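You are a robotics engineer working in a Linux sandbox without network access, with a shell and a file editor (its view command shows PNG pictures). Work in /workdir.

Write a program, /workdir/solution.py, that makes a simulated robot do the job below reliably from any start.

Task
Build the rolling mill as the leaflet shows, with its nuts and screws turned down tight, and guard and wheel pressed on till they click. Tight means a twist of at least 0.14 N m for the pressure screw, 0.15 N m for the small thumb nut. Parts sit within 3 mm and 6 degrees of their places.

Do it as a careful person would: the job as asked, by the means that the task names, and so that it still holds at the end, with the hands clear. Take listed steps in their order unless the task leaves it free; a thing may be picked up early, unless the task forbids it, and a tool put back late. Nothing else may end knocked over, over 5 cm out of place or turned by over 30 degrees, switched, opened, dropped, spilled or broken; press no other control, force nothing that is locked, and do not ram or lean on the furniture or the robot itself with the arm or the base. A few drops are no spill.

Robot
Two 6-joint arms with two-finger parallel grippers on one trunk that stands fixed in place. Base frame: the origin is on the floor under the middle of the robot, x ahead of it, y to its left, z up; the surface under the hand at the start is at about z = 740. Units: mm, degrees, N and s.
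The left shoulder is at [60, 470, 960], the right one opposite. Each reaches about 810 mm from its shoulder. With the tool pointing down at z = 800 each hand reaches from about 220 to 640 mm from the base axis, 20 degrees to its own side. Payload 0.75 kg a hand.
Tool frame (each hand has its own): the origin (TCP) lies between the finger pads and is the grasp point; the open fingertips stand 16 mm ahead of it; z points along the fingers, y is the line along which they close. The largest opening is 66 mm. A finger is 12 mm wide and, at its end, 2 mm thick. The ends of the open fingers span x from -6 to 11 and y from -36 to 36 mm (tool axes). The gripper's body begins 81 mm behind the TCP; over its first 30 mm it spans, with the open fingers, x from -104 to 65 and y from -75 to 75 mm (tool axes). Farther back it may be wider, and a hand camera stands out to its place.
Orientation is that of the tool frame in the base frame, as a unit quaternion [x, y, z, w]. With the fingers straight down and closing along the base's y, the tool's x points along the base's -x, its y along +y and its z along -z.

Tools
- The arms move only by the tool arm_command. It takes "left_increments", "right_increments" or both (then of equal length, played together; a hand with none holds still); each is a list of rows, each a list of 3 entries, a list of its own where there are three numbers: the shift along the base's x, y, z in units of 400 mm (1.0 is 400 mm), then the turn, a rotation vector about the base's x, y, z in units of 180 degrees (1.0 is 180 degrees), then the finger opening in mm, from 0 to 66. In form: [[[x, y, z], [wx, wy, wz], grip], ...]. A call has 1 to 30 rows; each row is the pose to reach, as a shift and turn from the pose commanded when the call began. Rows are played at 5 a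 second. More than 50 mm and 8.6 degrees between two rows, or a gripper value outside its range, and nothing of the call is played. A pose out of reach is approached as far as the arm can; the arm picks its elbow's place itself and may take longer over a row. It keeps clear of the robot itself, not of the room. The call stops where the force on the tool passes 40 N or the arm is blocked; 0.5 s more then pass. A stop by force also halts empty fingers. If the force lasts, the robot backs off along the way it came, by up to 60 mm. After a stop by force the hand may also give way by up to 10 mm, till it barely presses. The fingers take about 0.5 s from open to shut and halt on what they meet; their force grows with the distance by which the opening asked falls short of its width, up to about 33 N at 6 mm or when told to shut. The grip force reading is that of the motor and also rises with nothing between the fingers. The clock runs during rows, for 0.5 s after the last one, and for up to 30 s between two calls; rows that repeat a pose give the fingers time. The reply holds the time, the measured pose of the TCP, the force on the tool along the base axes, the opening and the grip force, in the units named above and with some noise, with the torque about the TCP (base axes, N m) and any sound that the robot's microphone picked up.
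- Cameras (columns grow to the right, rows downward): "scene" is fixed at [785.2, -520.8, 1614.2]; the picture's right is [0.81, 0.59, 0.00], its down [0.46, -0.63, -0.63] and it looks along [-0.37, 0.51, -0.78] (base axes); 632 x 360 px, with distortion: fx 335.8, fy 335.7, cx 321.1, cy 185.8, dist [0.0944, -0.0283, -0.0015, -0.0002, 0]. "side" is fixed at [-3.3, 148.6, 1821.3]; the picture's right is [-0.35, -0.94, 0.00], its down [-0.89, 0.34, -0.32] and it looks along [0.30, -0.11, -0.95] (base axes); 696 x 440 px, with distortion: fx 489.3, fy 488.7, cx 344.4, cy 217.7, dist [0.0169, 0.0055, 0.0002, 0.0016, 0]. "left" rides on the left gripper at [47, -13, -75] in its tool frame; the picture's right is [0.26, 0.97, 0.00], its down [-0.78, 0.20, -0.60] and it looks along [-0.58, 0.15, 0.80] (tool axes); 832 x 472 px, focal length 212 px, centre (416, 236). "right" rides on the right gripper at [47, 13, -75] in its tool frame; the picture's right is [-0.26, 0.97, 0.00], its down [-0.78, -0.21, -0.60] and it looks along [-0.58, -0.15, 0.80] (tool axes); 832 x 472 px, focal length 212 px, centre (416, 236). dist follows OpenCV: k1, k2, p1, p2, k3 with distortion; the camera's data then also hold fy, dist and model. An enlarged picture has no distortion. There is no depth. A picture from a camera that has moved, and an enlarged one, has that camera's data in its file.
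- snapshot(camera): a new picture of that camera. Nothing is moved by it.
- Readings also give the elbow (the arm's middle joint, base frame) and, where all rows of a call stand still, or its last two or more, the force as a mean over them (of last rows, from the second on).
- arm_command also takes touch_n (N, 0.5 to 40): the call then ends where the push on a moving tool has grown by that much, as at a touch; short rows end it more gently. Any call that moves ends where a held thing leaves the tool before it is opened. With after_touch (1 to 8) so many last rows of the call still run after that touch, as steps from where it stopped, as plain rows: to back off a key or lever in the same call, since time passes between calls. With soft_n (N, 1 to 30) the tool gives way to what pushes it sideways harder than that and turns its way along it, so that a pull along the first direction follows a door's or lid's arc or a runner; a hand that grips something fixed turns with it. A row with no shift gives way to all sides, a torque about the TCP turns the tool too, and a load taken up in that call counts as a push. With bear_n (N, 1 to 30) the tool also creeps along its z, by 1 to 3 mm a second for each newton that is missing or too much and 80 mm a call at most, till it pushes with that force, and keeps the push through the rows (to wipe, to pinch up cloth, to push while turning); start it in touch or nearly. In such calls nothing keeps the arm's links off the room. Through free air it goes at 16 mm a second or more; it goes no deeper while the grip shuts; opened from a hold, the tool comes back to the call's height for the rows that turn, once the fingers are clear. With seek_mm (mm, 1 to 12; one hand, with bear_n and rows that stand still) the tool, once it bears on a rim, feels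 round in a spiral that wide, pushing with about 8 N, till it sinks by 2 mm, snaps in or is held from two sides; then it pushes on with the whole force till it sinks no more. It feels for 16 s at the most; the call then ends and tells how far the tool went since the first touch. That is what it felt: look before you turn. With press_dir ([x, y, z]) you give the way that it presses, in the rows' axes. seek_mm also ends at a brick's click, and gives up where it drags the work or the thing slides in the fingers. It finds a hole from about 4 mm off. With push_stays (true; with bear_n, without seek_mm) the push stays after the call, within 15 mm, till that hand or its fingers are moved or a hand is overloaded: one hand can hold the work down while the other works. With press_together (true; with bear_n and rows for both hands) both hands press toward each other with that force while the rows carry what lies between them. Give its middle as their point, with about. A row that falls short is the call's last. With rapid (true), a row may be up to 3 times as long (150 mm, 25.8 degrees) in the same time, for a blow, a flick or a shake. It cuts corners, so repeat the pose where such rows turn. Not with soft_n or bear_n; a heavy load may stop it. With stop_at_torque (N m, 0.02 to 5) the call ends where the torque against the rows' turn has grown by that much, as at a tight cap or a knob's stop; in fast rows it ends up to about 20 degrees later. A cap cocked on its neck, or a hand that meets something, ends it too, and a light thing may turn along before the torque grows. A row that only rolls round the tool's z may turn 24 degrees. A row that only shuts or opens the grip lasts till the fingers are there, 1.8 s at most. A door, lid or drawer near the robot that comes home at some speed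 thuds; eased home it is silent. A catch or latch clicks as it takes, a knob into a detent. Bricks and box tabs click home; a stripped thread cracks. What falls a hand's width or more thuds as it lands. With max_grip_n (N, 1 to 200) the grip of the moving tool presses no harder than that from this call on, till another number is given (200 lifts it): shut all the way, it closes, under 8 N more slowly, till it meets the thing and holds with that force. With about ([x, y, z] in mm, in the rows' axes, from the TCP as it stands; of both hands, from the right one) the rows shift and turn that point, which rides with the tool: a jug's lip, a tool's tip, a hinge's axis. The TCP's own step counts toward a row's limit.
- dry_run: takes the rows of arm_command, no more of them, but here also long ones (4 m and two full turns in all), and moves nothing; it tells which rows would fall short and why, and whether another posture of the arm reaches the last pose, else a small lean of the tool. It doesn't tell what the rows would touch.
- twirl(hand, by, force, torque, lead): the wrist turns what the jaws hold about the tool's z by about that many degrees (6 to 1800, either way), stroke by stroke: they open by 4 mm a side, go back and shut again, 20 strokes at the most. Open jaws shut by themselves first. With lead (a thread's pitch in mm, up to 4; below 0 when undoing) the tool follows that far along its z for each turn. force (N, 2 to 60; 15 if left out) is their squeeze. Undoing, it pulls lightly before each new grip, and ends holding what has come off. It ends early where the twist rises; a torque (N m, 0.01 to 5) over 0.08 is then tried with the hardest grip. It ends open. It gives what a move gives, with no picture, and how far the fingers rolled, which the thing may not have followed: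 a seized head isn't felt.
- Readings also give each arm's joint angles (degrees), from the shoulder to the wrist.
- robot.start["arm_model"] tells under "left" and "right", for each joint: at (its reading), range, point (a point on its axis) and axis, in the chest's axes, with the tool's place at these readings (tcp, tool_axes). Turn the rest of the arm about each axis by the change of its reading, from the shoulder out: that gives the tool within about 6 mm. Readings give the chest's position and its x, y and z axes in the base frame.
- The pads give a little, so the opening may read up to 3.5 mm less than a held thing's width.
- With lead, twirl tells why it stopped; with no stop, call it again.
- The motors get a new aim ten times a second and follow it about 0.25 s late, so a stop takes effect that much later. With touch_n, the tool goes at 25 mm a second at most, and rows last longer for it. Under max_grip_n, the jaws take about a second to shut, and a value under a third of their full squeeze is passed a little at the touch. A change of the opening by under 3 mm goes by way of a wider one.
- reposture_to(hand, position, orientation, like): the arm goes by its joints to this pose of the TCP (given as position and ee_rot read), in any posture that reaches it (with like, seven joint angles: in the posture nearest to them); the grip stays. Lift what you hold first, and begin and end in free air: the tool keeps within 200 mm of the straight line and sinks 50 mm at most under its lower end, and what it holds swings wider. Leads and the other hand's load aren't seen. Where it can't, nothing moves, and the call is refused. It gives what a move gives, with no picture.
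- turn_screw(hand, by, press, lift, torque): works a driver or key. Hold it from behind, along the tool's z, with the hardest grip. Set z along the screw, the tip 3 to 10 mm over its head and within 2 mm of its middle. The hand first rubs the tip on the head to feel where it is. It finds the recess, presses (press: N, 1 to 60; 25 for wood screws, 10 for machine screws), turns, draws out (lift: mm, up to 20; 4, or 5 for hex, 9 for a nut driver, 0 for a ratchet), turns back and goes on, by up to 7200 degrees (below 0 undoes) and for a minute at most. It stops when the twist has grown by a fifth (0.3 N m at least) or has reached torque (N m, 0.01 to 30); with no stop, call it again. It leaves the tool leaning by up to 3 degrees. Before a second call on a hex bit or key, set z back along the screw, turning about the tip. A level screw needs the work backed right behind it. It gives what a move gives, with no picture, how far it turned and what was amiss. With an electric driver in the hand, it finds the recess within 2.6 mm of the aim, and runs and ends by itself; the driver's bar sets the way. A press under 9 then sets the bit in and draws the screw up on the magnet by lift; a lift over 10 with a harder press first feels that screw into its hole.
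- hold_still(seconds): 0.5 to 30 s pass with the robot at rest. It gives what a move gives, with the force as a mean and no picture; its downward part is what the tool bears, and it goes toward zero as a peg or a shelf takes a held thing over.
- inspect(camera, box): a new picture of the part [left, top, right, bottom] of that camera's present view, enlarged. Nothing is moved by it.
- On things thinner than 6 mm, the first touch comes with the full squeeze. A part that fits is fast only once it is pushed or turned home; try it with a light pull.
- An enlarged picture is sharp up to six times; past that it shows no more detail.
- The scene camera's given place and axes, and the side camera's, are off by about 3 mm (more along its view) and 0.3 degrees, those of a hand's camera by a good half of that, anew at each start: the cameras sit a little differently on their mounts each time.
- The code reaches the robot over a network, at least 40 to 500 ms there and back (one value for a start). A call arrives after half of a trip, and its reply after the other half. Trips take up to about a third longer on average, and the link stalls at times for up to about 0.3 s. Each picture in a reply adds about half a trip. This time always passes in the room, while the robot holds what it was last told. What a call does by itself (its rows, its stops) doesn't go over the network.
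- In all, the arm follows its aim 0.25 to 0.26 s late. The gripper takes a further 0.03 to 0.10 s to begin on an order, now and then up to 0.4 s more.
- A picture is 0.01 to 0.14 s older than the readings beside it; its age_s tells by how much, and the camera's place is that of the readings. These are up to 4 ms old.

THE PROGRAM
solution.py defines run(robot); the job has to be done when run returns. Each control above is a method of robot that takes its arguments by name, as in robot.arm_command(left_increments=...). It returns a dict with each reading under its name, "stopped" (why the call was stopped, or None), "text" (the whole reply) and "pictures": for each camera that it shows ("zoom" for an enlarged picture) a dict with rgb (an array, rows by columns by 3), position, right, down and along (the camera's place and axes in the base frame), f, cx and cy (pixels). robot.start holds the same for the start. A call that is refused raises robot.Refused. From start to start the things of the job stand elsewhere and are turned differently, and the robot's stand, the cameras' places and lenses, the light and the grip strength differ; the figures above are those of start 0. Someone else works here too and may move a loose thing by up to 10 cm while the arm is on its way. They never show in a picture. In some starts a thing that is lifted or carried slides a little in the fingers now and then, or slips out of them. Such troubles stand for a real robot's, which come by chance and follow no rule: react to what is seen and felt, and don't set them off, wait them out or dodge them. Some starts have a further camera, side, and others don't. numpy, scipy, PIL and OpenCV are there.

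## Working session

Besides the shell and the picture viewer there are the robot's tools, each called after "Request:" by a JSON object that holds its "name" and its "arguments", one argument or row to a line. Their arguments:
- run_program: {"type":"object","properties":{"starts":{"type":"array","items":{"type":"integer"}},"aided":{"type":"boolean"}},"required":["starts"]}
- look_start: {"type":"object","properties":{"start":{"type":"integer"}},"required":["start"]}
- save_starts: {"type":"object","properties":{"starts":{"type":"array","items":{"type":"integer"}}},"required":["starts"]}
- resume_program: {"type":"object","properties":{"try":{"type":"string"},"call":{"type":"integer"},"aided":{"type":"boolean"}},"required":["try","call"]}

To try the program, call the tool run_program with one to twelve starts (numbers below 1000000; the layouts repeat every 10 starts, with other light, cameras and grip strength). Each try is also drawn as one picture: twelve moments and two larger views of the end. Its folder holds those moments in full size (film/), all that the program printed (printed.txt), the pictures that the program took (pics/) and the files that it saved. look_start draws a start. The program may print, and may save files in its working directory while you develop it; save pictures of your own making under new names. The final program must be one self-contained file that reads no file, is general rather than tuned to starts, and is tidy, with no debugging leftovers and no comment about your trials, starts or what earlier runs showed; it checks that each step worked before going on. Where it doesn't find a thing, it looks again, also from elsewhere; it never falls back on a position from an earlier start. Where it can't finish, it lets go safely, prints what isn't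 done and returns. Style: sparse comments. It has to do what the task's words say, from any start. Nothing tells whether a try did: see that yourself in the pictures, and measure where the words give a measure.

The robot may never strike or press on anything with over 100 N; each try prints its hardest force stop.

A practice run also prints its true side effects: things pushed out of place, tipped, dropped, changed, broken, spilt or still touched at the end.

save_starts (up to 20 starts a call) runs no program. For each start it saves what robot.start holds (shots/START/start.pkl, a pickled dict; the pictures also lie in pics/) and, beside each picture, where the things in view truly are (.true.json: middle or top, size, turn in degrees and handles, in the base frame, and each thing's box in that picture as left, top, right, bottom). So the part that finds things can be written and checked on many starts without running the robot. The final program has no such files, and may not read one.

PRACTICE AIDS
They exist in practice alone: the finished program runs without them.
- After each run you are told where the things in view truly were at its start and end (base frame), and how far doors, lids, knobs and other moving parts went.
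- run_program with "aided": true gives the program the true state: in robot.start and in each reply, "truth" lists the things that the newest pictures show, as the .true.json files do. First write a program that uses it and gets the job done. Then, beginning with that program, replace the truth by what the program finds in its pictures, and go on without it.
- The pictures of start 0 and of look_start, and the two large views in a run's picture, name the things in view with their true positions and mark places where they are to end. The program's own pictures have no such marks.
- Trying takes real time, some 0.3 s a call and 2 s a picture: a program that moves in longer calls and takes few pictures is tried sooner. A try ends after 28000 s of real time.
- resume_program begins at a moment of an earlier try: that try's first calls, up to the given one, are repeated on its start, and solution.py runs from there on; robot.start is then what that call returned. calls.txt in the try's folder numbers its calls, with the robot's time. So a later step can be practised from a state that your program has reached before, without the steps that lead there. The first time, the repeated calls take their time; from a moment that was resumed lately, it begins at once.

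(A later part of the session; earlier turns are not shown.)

```bash
cd /workdir; python3 -c "
import json,glob,pickle
for s in range(20):
    print('== start',s, [f.split('_')[-1][:-10] for f in glob.glob(f'shots/{s}/pics/*.true.json')])
    seen={}
    for f in sorted(glob.glob(f'shots/{s}/pics/*.true.json')):
        for t in json.load(open(f))['things']:
            seen[(t['name'],tuple(t['centre']))]=t
    if s<11:
      for k in sorted(seen):
        t=seen[k]; print('  ',t['name'],t['centre'],t['size'],'yaw',t['yaw'],'tilt',t['tilt'],t['foot_top_z'], {k:v for k,v in t.items() if k not in ('name','centre','size','yaw','tilt','foot_top_z','box')} or '')
"
```

```text
== start 0 ['side', 'scene', 'right', 'left']
   cheek yoke [440.0, -319.0, 766.0] [20.0, 92.0, 18.0] yaw -90.0 tilt 0 [757.0, 775.0] 
   cheek yoke [440.0, -267.0, 766.0] [20.0, 92.0, 18.0] yaw -90.0 tilt 0 [757.0, 775.0] 
   double bearing [305.0, 309.0, 756.0] [25.0, 42.0, 33.0] yaw 80.0 tilt 0 [740.0, 773.0] 
   double bearing [334.0, 489.0, 756.0] [25.0, 42.0, 33.0] yaw -56.0 tilt 0 [740.0, 773.0] 
   feed table [438.0, -407.0, 773.0] [44.0, 80.0, 66.0] yaw 33.0 tilt 0 [740.0, 806.0] 
   feed table [491.0, -158.0, 782.0] [44.0, 80.0, 66.0] yaw -84.0 tilt 0 [749.0, 815.0] 
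   half bearing [308.0, 93.0, 748.0] [25.0, 42.0, 16.0] yaw 89.0 tilt 0 [740.0, 756.0] 
   half bearing [329.0, 247.0, 753.0] [25.0, 42.0, 16.0] yaw 180.0 tilt 26 [740.0, 765.0] 
   half bearing [371.0, 380.0, 757.0] [25.0, 42.0, 16.0] yaw -90.0 tilt 180 [749.0, 765.0] 
   half bearing [443.0, 380.0, 757.0] [25.0, 42.0, 16.0] yaw -90.0 tilt 180 [749.0, 765.0] 
   long roller [509.0, 310.0, 773.0] [32.0, 32.0, 161.0] yaw 0.0 tilt 90 [755.0, 791.0] 
   mill frame [461.0, 80.0, 810.0] [152.0, 152.0, 141.0] yaw 145.0 tilt 0 [740.0, 881.0] 
   pressure screw [313.0, -259.0, 770.0] [30.0, 30.0, 61.0] yaw 175.0 tilt 0 [740.0, 801.0] 
   short roller [572.0, 324.0, 773.0] [32.0, 32.0, 134.0] yaw 0.0 tilt 90 [755.0, 791.0] 
   small thumb nut [364.0, -448.0, 747.0] [22.0, 22.0, 15.0] yaw 85.0 tilt 0 [740.0, 755.0] 
   small thumb nut [382.0, -188.0, 756.0] [22.0, 22.0, 15.0] yaw 75.0 tilt 0 [749.0, 764.0] 
== start 1 ['side', 'scene', 'right', 'left']
   cheek yoke [424.0, -146.0, 758.0] [20.0, 92.0, 18.0] yaw -120.0 tilt 0 [749.0, 767.0] 
   cheek yoke [604.0, -397.0, 749.0] [20.0, 92.0, 18.0] yaw 75.0 tilt 0 [740.0, 758.0] 
   double bearing [370.0, 219.0, 762.0] [25.0, 42.0, 33.0] yaw 151.0 tilt 18 [740.0, 784.0] 
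   double bearing [470.0, 480.0, 752.0] [25.0, 42.0, 33.0] yaw -93.0 tilt 90 [740.0, 765.0] 
   feed table [317.0, -389.0, 773.0] [44.0, 80.0, 66.0] yaw -164.0 tilt 0 [740.0, 806.0] 
   feed table [354.0, -11.0, 773.0] [44.0, 80.0, 66.0] yaw 26.0 tilt 0 [740.0, 806.0] 
   half bearing [382.0, 407.0, 757.0] [25.0, 42.0, 16.0] yaw -93.0 tilt 180 [749.0, 765.0] 
   half bearing [436.0, 303.0, 757.0] [25.0, 42.0, 16.0] yaw 80.0 tilt 0 [749.0, 765.0] 
   half bearing [454.0, 403.0, 757.0] [25.0, 42.0, 16.0] yaw -93.0 tilt 180 [749.0, 765.0] 
   half bearing [546.0, 177.0, 748.0] [25.0, 42.0, 16.0] yaw 7.0 tilt 0 [740.0, 756.0] 
   long roller [516.0, 329.0, 773.0] [32.0, 32.0, 161.0] yaw -3.0 tilt 90 [755.0, 791.0] 
   mill frame [490.0, 60.0, 810.0] [152.0, 152.0, 141.0] yaw -90.0 tilt 0 [740.0, 881.0] 
   pressure screw [598.0, -1.0, 770.0] [30.0, 30.0, 61.0] yaw -94.0 tilt 0 [740.0, 801.0] 
   short roller [580.0, 339.0, 773.0] [32.0, 32.0, 134.0] yaw -3.0 tilt 90 [755.0, 791.0] 
   small thumb nut [454.0, -417.0, 747.0] [22.0, 22.0, 15.0] yaw -103.0 tilt 0 [740.0, 755.0] 
   small thumb nut [629.0, -219.0, 751.0] [22.0, 22.0, 15.0] yaw -79.0 tilt 50 [735.0, 766.0] 
== start 2 ['side', 'scene', 'right', 'left']
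   cheek yoke [434.0, -367.0, 749.0] [20.0, 92.0, 18.0] yaw 104.0 tilt 0 [740.0, 758.0] 
   cheek yoke [470.0, -67.0, 749.0] [20.0, 92.0, 18.0] yaw -89.0 tilt 0 [740.0, 758.0] 
   double bearing [352.0, 286.0, 765.0] [25.0, 42.0, 33.0] yaw -163.0 tilt 0 [749.0, 782.0] 
   double bearing [465.0, 456.0, 752.0] [25.0, 42.0, 33.0] yaw 78.0 tilt 90 [740.0, 765.0] 
   feed table [327.0, -386.0, 773.0] [44.0, 80.0, 66.0] yaw -94.0 tilt 0 [740.0, 806.0] 
   feed table [497.0, -150.0, 782.0] [44.0, 80.0, 66.0] yaw 15.0 tilt 0 [749.0, 815.0] 
   half bearing [371.0, 380.0, 757.0] [25.0, 42.0, 16.0] yaw -90.0 tilt 180 [749.0, 765.0] 
   half bearing [394.0, 121.0, 748.0] [25.0, 42.0, 16.0] yaw 62.0 tilt 0 [740.0, 756.0] 
   half bearing [443.0, 380.0, 757.0] [25.0, 42.0, 16.0] yaw -90.0 tilt 180 [749.0, 765.0] 
   half bearing [665.0, 345.0, 748.0] [25.0, 42.0, 16.0] yaw 151.0 tilt 0 [740.0, 756.0] 
   long roller [509.0, 310.0, 773.0] [32.0, 32.0, 161.0] yaw 0.0 tilt 90 [755.0, 791.0] 
   mill frame [526.0, 96.0, 810.0] [152.0, 152.0, 141.0] yaw -95.0 tilt 0 [740.0, 881.0] 
   pressure screw [560.0, -48.0, 770.0] [30.0, 30.0, 61.0] yaw -111.0 tilt 0 [740.0, 801.0] 
   short roller [572.0, 324.0, 773.0] [32.0, 32.0, 134.0] yaw 0.0 tilt 90 [755.0, 791.0] 
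   small thumb nut [339.0, 159.0, 747.0] [22.0, 22.0, 15.0] yaw 166.0 tilt 0 [740.0, 755.0] 
   small thumb nut [664.0, -184.0, 747.0] [22.0, 22.0, 15.0] yaw -125.0 tilt 0 [740.0, 755.0] 
== start 3 ['side', 'scene', 'right', 'left']
   cheek yoke [458.0, -383.0, 762.0] [20.0, 92.0, 18.0] yaw -24.0 tilt 22 [744.0, 781.0] 
   cheek yoke [632.0, -444.0, 749.0] [20.0, 92.0, 18.0] yaw 70.0 tilt 0 [740.0, 758.0] 
   double bearing [348.0, 138.0, 756.0] [25.0, 42.0, 33.0] yaw 22.0 tilt 0 [740.0, 773.0] 
   double bearing [651.0, 162.0, 765.0] [25.0, 42.0, 33.0] yaw -168.0 tilt 0 [749.0, 782.0] 
   feed table [412.0, -12.0, 773.0] [44.0, 80.0, 66.0] yaw 62.0 tilt 0 [740.0, 806.0] 
   feed table [547.0, -246.0, 782.0] [44.0, 80.0, 66.0] yaw -21.0 tilt 0 [749.0, 815.0] 
   half bearing [396.0, 246.0, 757.0] [25.0, 42.0, 16.0] yaw 87.0 tilt 0 [749.0, 765.0] 
   half bearing [421.0, 330.0, 757.0] [25.0, 42.0, 16.0] yaw -90.0 tilt 180 [749.0, 765.0] 
   half bearing [445.0, 124.0, 748.0] [25.0, 42.0, 16.0] yaw -179.0 tilt 0 [740.0, 756.0] 
   half bearing [493.0, 330.0, 757.0] [25.0, 42.0, 16.0] yaw -90.0 tilt 180 [749.0, 765.0] 
   long roller [559.0, 260.0, 773.0] [32.0, 32.0, 161.0] yaw 0.0 tilt 90 [755.0, 791.0] 
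   mill frame [592.0, -21.0, 810.0] [152.0, 152.0, 141.0] yaw 90.0 tilt 0 [740.0, 881.0] 
   pressure screw [397.0, 75.0, 770.0] [30.0, 30.0, 61.0] yaw 87.0 tilt 0 [740.0, 801.0] 
   short roller [622.0, 274.0, 773.0] [32.0, 32.0, 134.0] yaw 0.0 tilt 90 [755.0, 791.0] 
   small thumb nut [389.0, -83.0, 747.0] [22.0, 22.0, 15.0] yaw -175.0 tilt 0 [740.0, 755.0] 
   small thumb nut [465.0, -130.0, 749.0] [22.0, 22.0, 15.0] yaw -153.0 tilt 19 [737.0, 761.0] 
== start 4 ['side', 'scene', 'right', 'left']
   cheek yoke [341.0, -435.0, 758.0] [20.0, 92.0, 18.0] yaw -44.0 tilt 0 [749.0, 767.0] 
   cheek yoke [440.0, -367.0, 766.0] [20.0, 92.0, 18.0] yaw -90.0 tilt 0 [757.0, 775.0] 
   double bearing [310.0, 25.0, 756.0] [25.0, 42.0, 33.0] yaw -98.0 tilt 0 [740.0, 773.0] 
   double bearing [415.0, 80.0, 756.0] [25.0, 42.0, 33.0] yaw 129.0 tilt 0 [740.0, 773.0] 
   feed table [385.0, -288.0, 782.0] [44.0, 80.0, 66.0] yaw -52.0 tilt 0 [749.0, 815.0] 
   feed table [506.0, -537.0, 773.0] [44.0, 80.0, 66.0] yaw -16.0 tilt 0 [740.0, 806.0] 
   half bearing [393.0, 291.0, 757.0] [25.0, 42.0, 16.0] yaw -93.0 tilt 180 [749.0, 765.0] 
   half bearing [465.0, 288.0, 757.0] [25.0, 42.0, 16.0] yaw -93.0 tilt 180 [749.0, 765.0] 
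   half bearing [530.0, 67.0, 748.0] [25.0, 42.0, 16.0] yaw -102.0 tilt 0 [740.0, 756.0] 
   half bearing [587.0, 120.0, 757.0] [25.0, 42.0, 16.0] yaw -70.0 tilt 0 [749.0, 765.0] 
   long roller [527.0, 214.0, 773.0] [32.0, 32.0, 161.0] yaw -3.0 tilt 90 [755.0, 791.0] 
   mill frame [535.0, -43.0, 810.0] [152.0, 152.0, 141.0] yaw -88.0 tilt 0 [740.0, 881.0] 
   pressure screw [422.0, -207.0, 779.0] [30.0, 30.0, 61.0] yaw -157.0 tilt 0 [749.0, 810.0] 
   short roller [591.0, 225.0, 773.0] [32.0, 32.0, 134.0] yaw -3.0 tilt 90 [755.0, 791.0] 
   small thumb nut [347.0, -77.0, 747.0] [22.0, 22.0, 15.0] yaw -6.0 tilt 0 [740.0, 755.0] 
   small thumb nut [613.0, -356.0, 756.0] [22.0, 22.0, 15.0] yaw 73.0 tilt 0 [749.0, 764.0] 
== start 5 ['side', 'scene', 'right', 'left']
   cheek yoke [310.0, -437.0, 749.0] [20.0, 92.0, 18.0] yaw -64.0 tilt 0 [740.0, 758.0] 
   cheek yoke [400.0, -113.0, 749.0] [20.0, 92.0, 18.0] yaw -84.0 tilt 0 [740.0, 758.0] 
   double bearing [475.0, 407.0, 752.0] [25.0, 42.0, 33.0] yaw 64.0 tilt 90 [740.0, 765.0] 
   double bearing [562.0, 79.0, 756.0] [25.0, 42.0, 33.0] yaw -101.0 tilt 0 [740.0, 773.0] 
   feed table [423.0, -287.0, 782.0] [44.0, 80.0, 66.0] yaw 162.0 tilt 0 [749.0, 815.0] 
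   feed table [634.0, -247.0, 773.0] [44.0, 80.0, 66.0] yaw 8.0 tilt 0 [740.0, 806.0] 
   half bearing [277.0, -68.0, 748.0] [25.0, 42.0, 16.0] yaw -101.0 tilt 0 [740.0, 756.0] 
   half bearing [321.0, 330.0, 757.0] [25.0, 42.0, 16.0] yaw -90.0 tilt 180 [749.0, 765.0] 
   half bearing [393.0, 330.0, 757.0] [25.0, 42.0, 16.0] yaw -90.0 tilt 180 [749.0, 765.0] 
   half bearing [406.0, 423.0, 748.0] [25.0, 42.0, 16.0] yaw -173.0 tilt 0 [740.0, 756.0] 
   long roller [459.0, 260.0, 773.0] [32.0, 32.0, 161.0] yaw 0.0 tilt 90 [755.0, 791.0] 
   mill frame [427.0, 41.0, 810.0] [152.0, 152.0, 141.0] yaw 98.0 tilt 0 [740.0, 881.0] 
   pressure screw [551.0, -98.0, 770.0] [30.0, 30.0, 61.0] yaw 50.0 tilt 0 [740.0, 801.0] 
   short roller [522.0, 274.0, 773.0] [32.0, 32.0, 134.0] yaw 0.0 tilt 90 [755.0, 791.0] 
   small thumb nut [272.0, -119.0, 747.0] [22.0, 22.0, 15.0] yaw 1.0 tilt 0 [740.0, 755.0] 
   small thumb nut [685.0, -350.0, 747.0] [22.0, 22.0, 15.0] yaw 14.0 tilt 0 [740.0, 755.0] 
== start 6 ['side', 'scene', 'right', 'left']
   cheek yoke [367.0, -420.0, 758.0] [20.0, 92.0, 18.0] yaw -111.0 tilt 0 [749.0, 767.0] 
   cheek yoke [608.0, -229.0, 758.0] [20.0, 92.0, 18.0] yaw -173.0 tilt 0 [749.0, 767.0] 
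   double bearing [304.0, 53.0, 756.0] [25.0, 42.0, 33.0] yaw -26.0 tilt 0 [740.0, 773.0] 
   double bearing [407.0, 203.0, 765.0] [25.0, 42.0, 33.0] yaw -123.0 tilt 0 [749.0, 782.0] 
   feed table [483.0, -261.0, 782.0] [44.0, 80.0, 66.0] yaw 47.0 tilt 0 [749.0, 815.0] 
   feed table [565.0, -87.0, 773.0] [44.0, 80.0, 66.0] yaw -71.0 tilt 0 [740.0, 806.0] 
   half bearing [384.0, 287.0, 757.0] [25.0, 42.0, 16.0] yaw -92.0 tilt 180 [749.0, 765.0] 
   half bearing [411.0, 129.0, 757.0] [25.0, 42.0, 16.0] yaw 173.0 tilt 0 [749.0, 765.0] 
   half bearing [456.0, 285.0, 757.0] [25.0, 42.0, 16.0] yaw -92.0 tilt 180 [749.0, 765.0] 
   half bearing [511.0, 335.0, 754.0] [25.0, 42.0, 16.0] yaw 161.0 tilt 15 [740.0, 768.0] 
   long roller [519.0, 212.0, 773.0] [32.0, 32.0, 161.0] yaw -2.0 tilt 90 [755.0, 791.0] 
   mill frame [398.0, -74.0, 810.0] [152.0, 152.0, 141.0] yaw 90.0 tilt 0 [740.0, 881.0] 
   pressure screw [294.0, -347.0, 770.0] [30.0, 30.0, 61.0] yaw 147.0 tilt 0 [740.0, 801.0] 
   short roller [583.0, 224.0, 773.0] [32.0, 32.0, 134.0] yaw -2.0 tilt 90 [755.0, 791.0] 
   small thumb nut [483.0, -417.0, 756.0] [22.0, 22.0, 15.0] yaw 91.0 tilt 0 [749.0, 764.0] 
   small thumb nut [650.0, -328.0, 747.0] [22.0, 22.0, 15.0] yaw 149.0 tilt 180 [740.0, 755.0] 
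== start 7 ['side', 'scene', 'right', 'left']
   cheek yoke [433.0, -135.0, 758.0] [20.0, 92.0, 18.0] yaw -160.0 tilt 0 [749.0, 767.0] 
   cheek yoke [442.0, -367.0, 749.0] [20.0, 92.0, 18.0] yaw -146.0 tilt 0 [740.0, 758.0] 
   double bearing [395.0, 229.0, 761.0] [25.0, 42.0, 33.0] yaw -158.0 tilt 12 [740.0, 783.0] 
   double bearing [569.0, 240.0, 762.0] [25.0, 42.0, 33.0] yaw 22.0 tilt 18 [740.0, 784.0] 
   feed table [281.0, 72.0, 773.0] [44.0, 80.0, 66.0] yaw -161.0 tilt 0 [740.0, 806.0] 
   feed table [323.0, -141.0, 782.0] [44.0, 80.0, 66.0] yaw -133.0 tilt 0 [749.0, 815.0] 
   half bearing [314.0, 382.0, 757.0] [25.0, 42.0, 16.0] yaw 128.0 tilt 0 [749.0, 765.0] 
   half bearing [321.0, 430.0, 757.0] [25.0, 42.0, 16.0] yaw -90.0 tilt 180 [749.0, 765.0] 
   half bearing [393.0, 430.0, 757.0] [25.0, 42.0, 16.0] yaw -90.0 tilt 180 [749.0, 765.0] 
   half bearing [617.0, 447.0, 748.0] [25.0, 42.0, 16.0] yaw -79.0 tilt 0 [740.0, 756.0] 
   long roller [459.0, 360.0, 773.0] [32.0, 32.0, 161.0] yaw 0.0 tilt 90 [755.0, 791.0] 
   mill frame [444.0, 112.0, 810.0] [152.0, 152.0, 141.0] yaw -93.0 tilt 0 [740.0, 881.0] 
   pressure screw [456.0, -52.0, 779.0] [30.0, 30.0, 61.0] yaw 55.0 tilt 0 [749.0, 810.0] 
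   short roller [522.0, 374.0, 773.0] [32.0, 32.0, 134.0] yaw 0.0 tilt 90 [755.0, 791.0] 
   small thumb nut [298.0, -320.0, 747.0] [22.0, 22.0, 15.0] yaw 90.0 tilt 0 [740.0, 755.0] 
   small thumb nut [487.0, -170.0, 756.0] [22.0, 22.0, 15.0] yaw -82.0 tilt 0 [749.0, 764.0] 
== start 8 ['side', 'scene', 'right', 'left']
   cheek yoke [386.0, -408.0, 749.0] [20.0, 92.0, 18.0] yaw -124.0 tilt 0 [740.0, 758.0] 
   cheek yoke [451.0, -250.0, 765.0] [20.0, 92.0, 18.0] yaw -69.0 tilt 17 [749.0, 781.0] 
   double bearing [315.0, -43.0, 756.0] [25.0, 42.0, 33.0] yaw -59.0 tilt 0 [740.0, 773.0] 
   double bearing [534.0, 444.0, 756.0] [25.0, 42.0, 33.0] yaw -77.0 tilt 0 [740.0, 773.0] 
   feed table [524.0, -113.0, 782.0] [44.0, 80.0, 66.0] yaw 109.0 tilt 0 [749.0, 815.0] 
   feed table [571.0, -405.0, 773.0] [44.0, 80.0, 66.0] yaw -67.0 tilt 0 [740.0, 806.0] 
   half bearing [318.0, 147.0, 748.0] [25.0, 42.0, 16.0] yaw -12.0 tilt 0 [740.0, 756.0] 
   half bearing [345.0, 30.0, 748.0] [25.0, 42.0, 16.0] yaw -144.0 tilt 0 [740.0, 756.0] 
   half bearing [384.0, 359.0, 757.0] [25.0, 42.0, 16.0] yaw -90.0 tilt 180 [749.0, 765.0] 
   half bearing [456.0, 359.0, 757.0] [25.0, 42.0, 16.0] yaw -90.0 tilt 180 [749.0, 765.0] 
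   long roller [522.0, 288.0, 773.0] [32.0, 32.0, 161.0] yaw 0.0 tilt 90 [755.0, 791.0] 
   mill frame [500.0, 56.0, 810.0] [152.0, 152.0, 141.0] yaw -118.0 tilt 0 [740.0, 881.0] 
   pressure screw [301.0, -235.0, 770.0] [30.0, 30.0, 61.0] yaw -166.0 tilt 0 [740.0, 801.0] 
   short roller [585.0, 302.0, 773.0] [32.0, 32.0, 134.0] yaw 0.0 tilt 90 [755.0, 791.0] 
   small thumb nut [326.0, 86.0, 747.0] [22.0, 22.0, 15.0] yaw -149.0 tilt 0 [740.0, 755.0] 
   small thumb nut [399.0, -129.0, 756.0] [22.0, 22.0, 15.0] yaw 73.0 tilt 0 [749.0, 764.0] 
== start 9 ['side', 'scene', 'right', 'left']
   cheek yoke [480.0, -316.0, 755.0] [20.0, 92.0, 18.0] yaw 167.0 tilt 7 [740.0, 770.0] 
   cheek yoke [675.0, -327.0, 749.0] [20.0, 92.0, 18.0] yaw -74.0 tilt 0 [740.0, 758.0] 
   double bearing [395.0, 484.0, 762.0] [25.0, 42.0, 33.0] yaw 179.0 tilt 17 [740.0, 784.0] 
   double bearing [634.0, 506.0, 752.0] [25.0, 42.0, 33.0] yaw -91.0 tilt 90 [740.0, 765.0] 
   feed table [369.0, -84.0, 773.0] [44.0, 80.0, 66.0] yaw -178.0 tilt 0 [740.0, 806.0] 
   feed table [738.0, -174.0, 773.0] [44.0, 80.0, 66.0] yaw 139.0 tilt 0 [740.0, 806.0] 
   half bearing [366.0, 278.0, 748.0] [25.0, 42.0, 16.0] yaw 146.0 tilt 0 [740.0, 756.0] 
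   half bearing [388.0, 155.0, 748.0] [25.0, 42.0, 16.0] yaw -132.0 tilt 0 [740.0, 756.0] 
   half bearing [421.0, 430.0, 757.0] [25.0, 42.0, 16.0] yaw -90.0 tilt 180 [749.0, 765.0] 
   half bearing [493.0, 430.0, 757.0] [25.0, 42.0, 16.0] yaw -90.0 tilt 180 [749.0, 765.0] 
   long roller [559.0, 360.0, 773.0] [32.0, 32.0, 161.0] yaw 0.0 tilt 90 [755.0, 791.0] 
   mill frame [554.0, 105.0, 810.0] [152.0, 152.0, 141.0] yaw 138.0 tilt 0 [740.0, 881.0] 
   pressure screw [591.0, -61.0, 779.0] [30.0, 30.0, 61.0] yaw 165.0 tilt 0 [749.0, 810.0] 
   short roller [622.0, 374.0, 773.0] [32.0, 32.0, 134.0] yaw 0.0 tilt 90 [755.0, 791.0] 
   small thumb nut [401.0, -355.0, 747.0] [22.0, 22.0, 15.0] yaw 176.0 tilt 0 [740.0, 755.0] 
   small thumb nut [528.0, -371.0, 747.0] [22.0, 22.0, 15.0] yaw -25.0 tilt 0 [740.0, 755.0] 
== start 10 ['side', 'scene', 'right', 'left']
   cheek yoke [440.0, -319.0, 766.0] [20.0, 92.0, 18.0] yaw -90.0 tilt 0 [757.0, 775.0] 
   cheek yoke [440.0, -267.0, 766.0] [20.0, 92.0, 18.0] yaw -90.0 tilt 0 [757.0, 775.0] 
   double bearing [305.0, 309.0, 756.0] [25.0, 42.0, 33.0] yaw 80.0 tilt 0 [740.0, 773.0] 
   double bearing [334.0, 489.0, 756.0] [25.0, 42.0, 33.0] yaw -56.0 tilt 0 [740.0, 773.0] 
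   feed table [438.0, -407.0, 773.0] [44.0, 80.0, 66.0] yaw 33.0 tilt 0 [740.0, 806.0] 
   feed table [491.0, -158.0, 782.0] [44.0, 80.0, 66.0] yaw -84.0 tilt 0 [749.0, 815.0] 
   half bearing [308.0, 93.0, 748.0] [25.0, 42.0, 16.0] yaw 89.0 tilt 0 [740.0, 756.0] 
   half bearing [329.0, 247.0, 753.0] [25.0, 42.0, 16.0] yaw 180.0 tilt 26 [740.0, 765.0] 
   half bearing [371.0, 380.0, 757.0] [25.0, 42.0, 16.0] yaw -90.0 tilt 180 [749.0, 765.0] 
   half bearing [443.0, 380.0, 757.0] [25.0, 42.0, 16.0] yaw -90.0 tilt 180 [749.0, 765.0] 
   long roller [509.0, 310.0, 773.0] [32.0, 32.0, 161.0] yaw 0.0 tilt 90 [755.0, 791.0] 
   mill frame [461.0, 80.0, 810.0] [152.0, 152.0, 141.0] yaw 145.0 tilt 0 [740.0, 881.0] 
   pressure screw [313.0, -259.0, 770.0] [30.0, 30.0, 61.0] yaw 175.0 tilt 0 [740.0, 801.0] 
   short roller [572.0, 324.0, 773.0] [32.0, 32.0, 134.0] yaw 0.0 tilt 90 [755.0, 791.0] 
   small thumb nut [364.0, -448.0, 747.0] [22.0, 22.0, 15.0] yaw 85.0 tilt 0 [740.0, 755.0] 
   small thumb nut [382.0, -188.0, 756.0] [22.0, 22.0, 15.0] yaw 75.0 tilt 0 [749.0, 764.0] 
== start 11 ['side', 'scene', 'right', 'left']
== start 12 ['side', 'scene', 'right', 'left']
== start 13 ['side', 'scene', 'right', 'left']
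== start 14 ['side', 'scene', 'right', 'left']
== start 15 ['side', 'scene', 'right', 'left']
== start 16 ['side', 'scene', 'right', 'left']
== start 17 ['side', 'scene', 'right', 'left']
== start 18 ['side', 'scene', 'right', 'left']
== start 19 ['side', 'scene', 'right', 'left']
```

View /workdir/runs/002_start1/pics/000_scene.png

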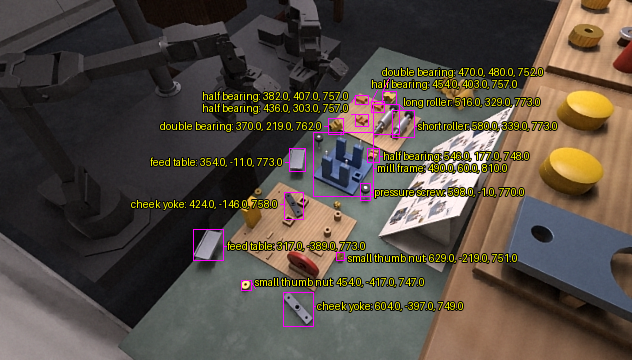

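```bash
cd /workdir; cat > solution.py <<'EOF'
import numpy as np, pickle
def run(robot):
    print([a for a in dir(robot) if not a.startswith('_')])
    print(robot.start.keys())
    print(robot.start.get('truth'))
    for box in [[115,0,345,140],[120,0,235,72],[225,0,340,72],[135,60,250,135],[235,50,350,125]]:
        r = robot.inspect(camera='side', box=box)
        print(r['text'])
        z=r['pictures']['zoom']
        print({k:(v.shape if k=='rgb' else v) for k,v in z.items()})
    for box in [[200,265,480,470],[205,360,345,460],[330,360,470,460],[250,265,390,365],[340,280,480,380]]:
        r = robot.inspect(camera='left', box=box)
        z=r['pictures']['zoom']
        print({k:(v.shape if k=='rgb' else v) for k,v in z.items()})
    print(r.keys())
    print(r.get('truth'))
EOF
```

```text
(no output)
```

Request:
{"name": "run_program", "arguments": {
  "starts": [0],
  "aided": true
}}

```text
start 0: the program ran to its end; ended at 3 s after 10 calls; force stops 0; side effects: none; picture: runs/003_start0/film.png
truly, at the start (base frame, mm): mill frame middle [461.0, 80.0, 810.0], turned 145.0 degrees; long roller middle [509.0, 310.0, 773.0], turned 0.0 degrees; short roller middle [572.0, 324.0, 773.0], turned 0.0 degrees; half bearing middle [308.0, 93.0, 748.0], turned 89.0 degrees; double bearing middle [305.0, 309.0, 756.0], turned 80.0 degrees; half bearing middle [443.0, 380.0, 757.0], turned -90.0 degrees; feed table middle [491.0, -158.0, 782.0], turned -84.0 degrees; cheek yoke middle [440.0, -267.0, 766.0], turned -90.0 degrees; half bearing middle [329.0, 247.0, 753.0], turned 180.0 degrees; double bearing middle [334.0, 489.0, 756.0], turned -56.0 degrees; half bearing middle [371.0, 380.0, 757.0], turned -90.0 degrees;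 feed table middle [438.0, -407.0, 773.0], turned 33.0 degrees; cheek yoke middle [440.0, -319.0, 766.0], turned -90.0 degrees; pressure screw middle [313.0, -259.0, 770.0], turned 175.0 degrees; small thumb nut middle [382.0, -188.0, 756.0], turned 75.0 degrees; small thumb nut middle [364.0, -448.0, 747.0], turned 85.0 degrees
truly, at the end (base frame, mm): mill frame middle [461.0, 80.0, 810.0], turned 145.0 degrees; long roller middle [509.0, 310.0, 773.0], turned 0.0 degrees; short roller middle [572.0, 324.0, 773.0], turned 0.0 degrees; half bearing middle [308.0, 93.0, 748.0], turned 89.0 degrees; double bearing middle [305.0, 309.0, 756.0], turned 80.0 degrees; half bearing middle [443.0, 380.0, 757.0], turned -90.0 degrees; feed table middle [491.0, -158.0, 782.0], turned -84.0 degrees; cheek yoke middle [440.0, -267.0, 766.0], turned -90.0 degrees; half bearing middle [329.0, 247.0, 753.0], turned 180.0 degrees; double bearing middle [334.0, 489.0, 756.0], turned -56.0 degrees; half bearing middle [371.0, 380.0, 757.0], turned -90.0 degrees; feed table middle [438.0, -407.0, 773.0], turned 33.0 degrees; cheek yoke middle [440.0, -319.0, 766.0], turned -90.0 degrees; pressure screw middle [313.0, -259.0, 770.0], turned 175.0 degrees; small thumb nut middle [382.0, -188.0, 756.0], turned 75.0 degrees; small thumb nut middle [364.0, -448.0, 747.0], turned 85.0 degrees
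': array([ 0.5718,  0.1623, -0.8042]), 'f': 1001.3, 'cx': 444.3, 'cy': -207.7, 'age_s': 0.039, 'rgb': (472, 832, 3)}
dict_keys(['stopped', 'text', '4.72 times; it has an f, cx and cy of its own', 'truth', 'pictures'])
[{'name': 'mill frame', 'centre': [461.0, 80.0, 810.0], 'size': [152.0, 152.0, 141.0], 'yaw': 145.0, 'tilt': 0, 'foot_top_z': [740.0, 881.0]}, {'name': 'long roller', 'centre': [509.0, 310.0, 773.0], 'size': [32.0, 32.0, 161.0], 'yaw': 0.0, 'tilt': 90, 'foot_top_z': [755.0, 791.0]}, {'name': 'short roller', 'centre': [572.0, 324.0, 773.0], 'size': [32.0, 32.0, 134.0], 'yaw': 0.0, 'tilt': 90, 'foot_top_z': [755.0, 791.0]}, {'name': 'half bearing', 'centre': [308.0, 93.0, 748.0], 'size': [25.0, 42.0, 16.0], 'yaw': 89.0, 'tilt': 0, 'foot_top_z': [740.0, 756.0]}, {'name': 'double bearing', 'centre': [305.0, 309.0, 756.0], 'size': [25.0, 42.0, 33.0], 'yaw': 80.0, 'tilt': 0, 'foot_top_z': [740.0, 773.0]}, {'name': 'half bearing', 'centre': [443.0, 380.0, 757.0], 'size': [25.0, 42.0, 16.0], 'yaw': -90.0, 'tilt': 180, 'foot_top_z': [749.0, 765.0]}, {'name': 'feed table', 'centre': [491.0, -158.0, 782.0], 'size': [44.0, 80.0, 66.0], 'yaw': -84.0, 'tilt': 0, 'foot_top_z': [749.0, 815.0]}, {'name': 'cheek yoke', 'centre': [440.0, -267.0, 766.0], 'size': [20.0, 92.0, 18.0], 'yaw': -90.0, 'tilt': 0, 'foot_top_z': [757.0, 775.0]}, {'name': 'half bearing', 'centre': [329.0, 247.0, 753.0], 'size': [25.0, 42.0, 16.0], 'yaw': 180.0, 'tilt': 26, 'foot_top_z': [740.0, 765.0]}, {'name': 'double bearing', 'centre': [334.0, 489.0, 756.0], 'size': [25.0, 42.0, 33.0], 'yaw': -56.0, 'tilt': 0, 'foot_top_z': [740.0, 773.0]}, {'name': 'half bearing', 'centre': [371.0, 380.0, 757.0], 'size': [25.0, 42.0, 16.0], 'yaw': -90.0, 'tilt': 180, 'foot_top_z': [749.0, 765.0]}, {'name': 'feed table',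 'centre': [438.0, -407.0, 773.0], 'size': [44.0, 80.0, 66.0], 'yaw': 33.0, 'tilt': 0, 'foot_top_z': [740.0, 806.0]}, {'name': 'cheek yoke', 'centre': [440.0, -319.0, 766.0], 'size': [20.0, 92.0, 18.0], 'yaw': -90.0, 'tilt': 0, 'foot_top_z': [757.0, 775.0]}, {'name': 'pressure screw', 'centre': [313.0, -259.0, 770.0], 'size': [30.0, 30.0, 61.0], 'yaw': 175.0, 'tilt': 0, 'foot_top_z': [740.0, 801.0]}, {'name': 'small thumb nut', 'centre': [382.0, -188.0, 756.0], 'size': [22.0, 22.0, 15.0], 'yaw': 75.0, 'tilt': 0, 'foot_top_z': [749.0, 764.0]}, {'name': 'small thumb nut', 'centre': [364.0, -448.0, 747.0], 'size': [22.0, 22.0, 15.0], 'yaw': 85.0, 'tilt': 0, 'foot_top_z': [740.0, 755.0]}]
```

```bash
cd /workdir; ls -R runs/003_start0; cat runs/003_start0/calls.txt; head -c 1500 runs/003_start0/printed.txt; grep -a "times" runs/003_start0/printed.txt | cut -c1-300
```

```text
runs/003_start0:
calls.txt
film
film.png
pics
printed.txt
solution.py

runs/003_start0/film:
00_0s.png
01_0s.png
02_0s.png
03_0s.png
04_0s.png
05_0s.png
06_3s.png
07_3s.png
08_3s.png
09_3s.png
10_3s.png
11_3s.png

runs/003_start0/pics:
000_left.json
000_left.png
000_right.json
000_right.png
000_scene.json
000_scene.png
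000_side.json
000_side.png
001_zoom.json
001_zoom.png
002_zoom.json
002_zoom.png
003_zoom.json
003_zoom.png
004_zoom.json
004_zoom.png
005_zoom.json
005_zoom.png
006_zoom.json
006_zoom.png
007_zoom.json
007_zoom.png
008_zoom.json
008_zoom.png
009_zoom.json
009_zoom.png
010_zoom.json
010_zoom.png
1 0.1 s inspect
2 0.5 s inspect
3 0.8 s inspect
4 1.1 s inspect
5 1.6 s inspect
6 1.9 s inspect
7 2.2 s inspect
8 2.5 s inspect
9 2.9 s inspect
10 3.2 s inspect
['Refused', 'start']
dict_keys(['stopped', 'text', 'clock', 'left_position', 'left_ee_rot', 'left_ft_force', 'left_torque', 'left_finger_gap', 'left_gripper_force', 'left_joint angles', 'left_elbow', 'right_position', 'right_ee_rot', 'right_ft_force', 'right_torque', 'right_finger_gap', 'right_gripper_force', 'right_joint angles', 'right_elbow', 'chest position', 'chest axes', 'truth', 'pictures', 'arm_model'])
[{'name': 'mill frame', 'centre': [461.0, 80.0, 810.0], 'size': [152.0, 152.0, 141.0], 'yaw': 145.0, 'tilt': 0, 'foot_top_z': [740.0, 881.0]}, {'name': 'long roller', 'centre': [509.0, 310.0, 773.0], 'size': [32.0, 32.0, 161.0], 'yaw': 0.0, 'tilt': 90, 'foot_top_z': [755.0, 791.0]}, {'name': 'short roller', 'centre': [572.0, 324.0, 773.0], 'size': [32.0, 32.0, 134.0], 'yaw': 0.0, 'tilt': 90, 'foot_top_z': [755.0, 791.0]}, {'name': 'half bearing', 'centre': [308.0, 93.0, 748.0], 'size': [25.0, 42.0, 16.0], 'yaw': 89.0, 'tilt': 0, 'foot_top_z': [740.0, 756.0]}, {'name': 'double bearing', 'centre': [305.0, 309.0, 756.0], 'size': [25.0, 42.0, 33.0], 'yaw': 80.0, 'tilt': 0, 'foot_top_z': [740.0, 773.0]}, {'name': 'half bearing', 'centre': [443.0, 380.0, 757.0], 'size': [25.0, 42.0, 16.0], 'yaw': -90.0, 'tilt': 180, 'foot_top_z': [749.0, 765.0]}, {'name': 'feed table', 'centre': [491.0, -158.0, 782.0], 'size': [44.0, 80.0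, 66.0], 'yaw': -84.0, 'tilt': 0, 'foot_top_z': [749.0, 815.0]}, {'name': 'cheek yoke', 'centre': [440.0, -267.0, 766.0], 'size': [20.0, 92.0, 18.0], 'yaw':3.03 times; it has an f, cx and cy of its own
6.07 times; it has an f, cx and cy of its own
6.06 times; it has an f, cx and cy of its own
5.87 times; it has an f, cx and cy of its own
5.89 times; it has an f, cx and cy of its own
dict_keys(['stopped', 'text', '4.72 times; it has an f, cx and cy of its own', 'truth', 'pictures'])
```

View /workdir/runs/003_start0/pics/001_zoom.png

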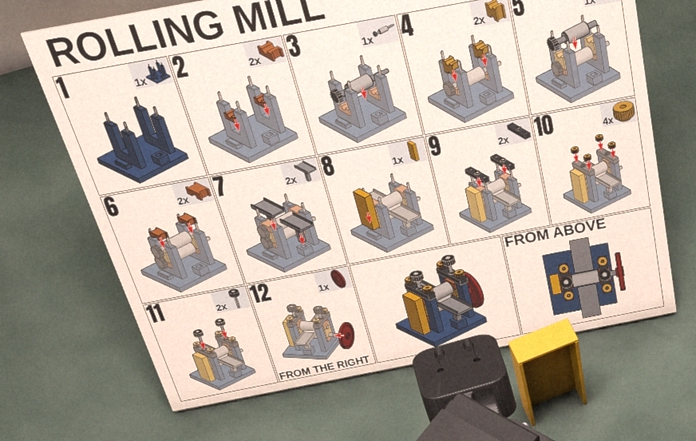

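View /workdir/runs/003_start0/pics/006_zoom.png

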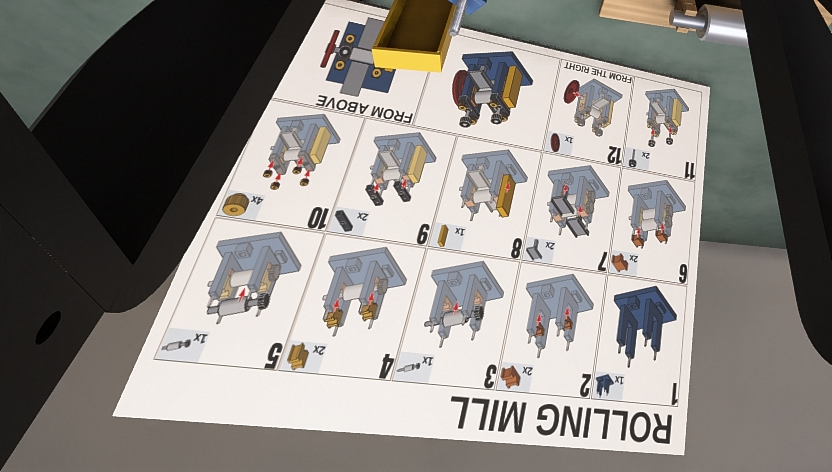

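View /workdir/runs/003_start0/film.png

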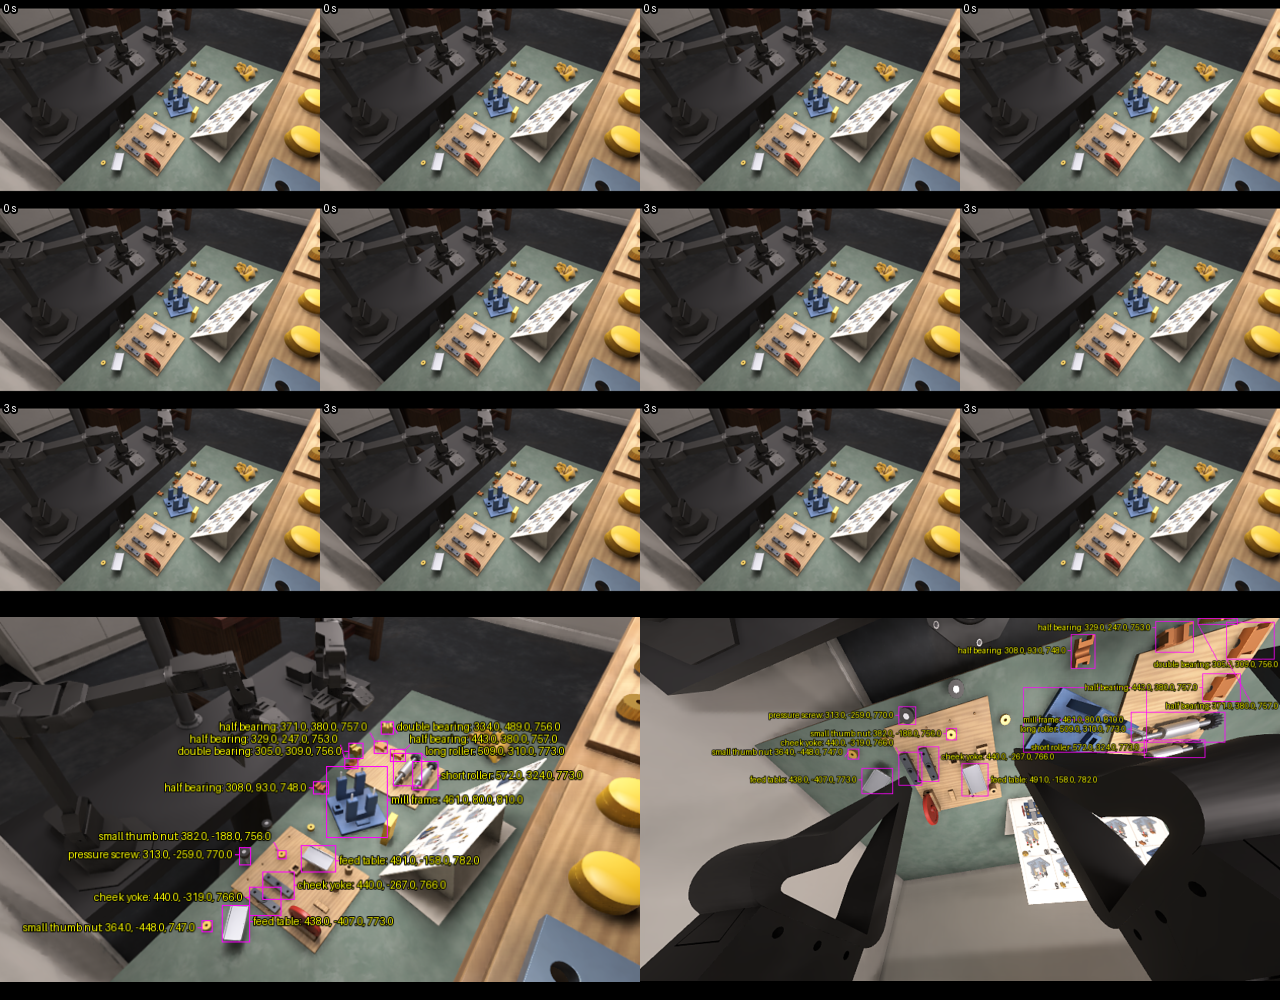

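View /workdir/runs/003_start0/pics/002_zoom.png

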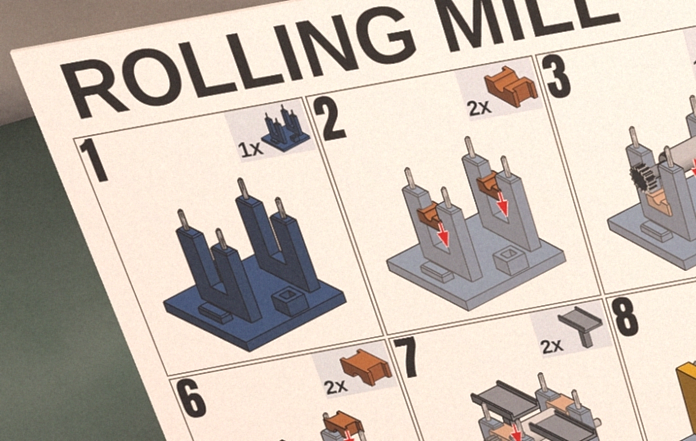

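View /workdir/runs/003_start0/pics/003_zoom.png

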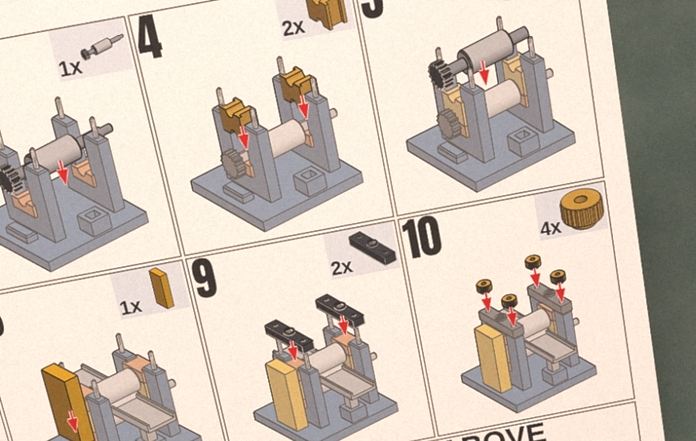

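View /workdir/runs/003_start0/pics/005_zoom.png

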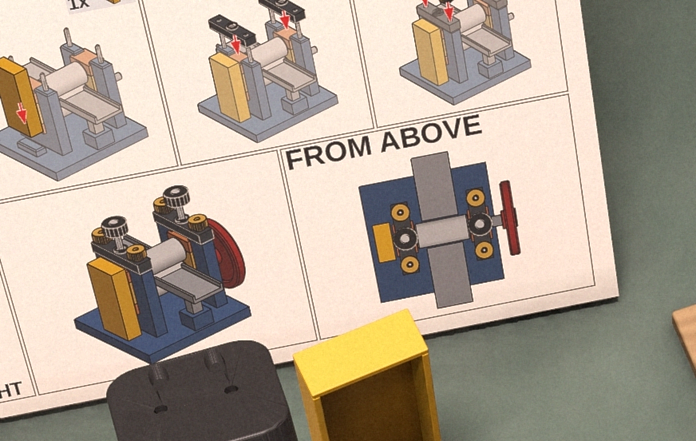

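```bash
mkdir -p /workdir/src /workdir/tools; cd /workdir; cat > src/explore_base.py <<'EOF'
import numpy as np, pickle, time
from scipy.spatial.transform import Rotation as Rot
DOWN = np.diag([-1.0, 1.0, -1.0])
def Rz(d): return Rot.from_euler('z', d, degrees=True).as_matrix()
def Ry(d): return Rot.from_euler('y', d, degrees=True).as_matrix()
def Rx(d): return Rot.from_euler('x', d, degrees=True).as_matrix()
LOG=[]
class Arm:
    def __init__(s, robot, side):
        s.robot, s.side = robot, side
        s.read(robot.start); s.cp, s.cR = s.p.copy(), s.R.copy(); s.grip = 66
    def read(s, r):
        s.r = r
        s.p = np.array(r[s.side+'_position']); s.R = Rot.from_quat(r[s.side+'_ee_rot']).as_matrix()
        s.f = np.array(r[s.side+'_ft_force']); s.q = np.array(r[s.side+'_joint angles']); s.gap=r[s.side+'_finger_gap']
    def go(s, p, R=None, grip=None, step=30, turn=8, hold=0, **kw):
        p = np.array(p, float); R = s.cR if R is None else R
        if grip is not None: s.grip = grip
        d = p - s.cp; w = Rot.from_matrix(R @ s.cR.T).as_rotvec(degrees=True)
        n = int(max(1, np.ceil(np.linalg.norm(d)/step), np.ceil(np.linalg.norm(w)/turn)))
        if n+hold > 30:
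            s.go(s.cp+d/2, Rot.from_rotvec(w/2,degrees=True).as_matrix()@s.cR, step=step, turn=turn)
            return s.go(p,R,step=step,turn=turn,hold=hold,**kw)
        rows = [[list(d*min(k,n)/n/400), list(w*min(k,n)/n/180), s.grip] for k in range(1, n+1+hold)]
        r = s.robot.arm_command(**{s.side+'_increments': rows}, **kw)
        s.read(r); s.cp, s.cR = p, R
        e = Rot.from_matrix(s.R@R.T).as_rotvec(degrees=True)
        print(s.side,'t',r['clock'],'cmd',p.round(1),'err',(s.p-p).round(1),e.round(1),'f',s.f,'q',s.q,'stop',r['stopped'],list(r.get('pictures',{})))
        return r
    def snap(s, tag=''):
        r = s.robot.snapshot(camera=s.side); pic=r['pictures'][s.side]
        LOG.append(dict(tag=tag,side=s.side,p=s.p,R=s.R,q=s.q,pic={k:v for k,v in pic.items() if k!='rgb'}))
        return pic
    def zoom(s, box, tag=''):
        r = s.robot.inspect(camera=s.side, box=[int(b) for b in box]); pic=r['pictures']['zoom']
        LOG.append(dict(tag=tag,side=s.side,p=s.p,R=s.R,q=s.q,box=box,pic={k:v for k,v in pic.items() if k!='rgb'}))
        return pic
def proj(pic, P):
    d = np.asarray(P,float)-pic['position']
    z = d@pic['along']
    return np.stack([pic['cx']+pic['f']*(d@pic['right'])/z, pic['cy']+pic['f']*(d@pic['down'])/z],-1)
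EOF
cat src/explore_base.py - > solution.py <<'EOF'
def run(robot):
    L, R = Arm(robot,'left'), Arm(robot,'right')
    r=R.go([300,-330,1050],DOWN)
    print(r['text']); print(r.keys())
    r=L.go([420,80,960],DOWN)
    print(r['text'])
    L.snap()
    L.go([470,80,960],DOWN); L.snap()
    L.go([470,80,960],Rz(-55)@DOWN); L.snap()
    L.go([470,80,960],Rz(35)@DOWN); L.snap()
    L.go([470,80,960],Rz(-125)@DOWN); L.snap()
    L.go([400,330,900],DOWN); L.snap()
    L.go([540,310,880],DOWN); L.snap()
    L.go([330,300,1000],DOWN)
    R.go([400,-250,900],DOWN); R.snap()
    R.go([520,-300,900],DOWN); R.snap()
    r=robot.snapshot(camera='scene'); print(r['text'])
    r=robot.snapshot(camera='side')
    pickle.dump(LOG,open('log.pkl','wb'))
EOF
```

```text
(no output)
```

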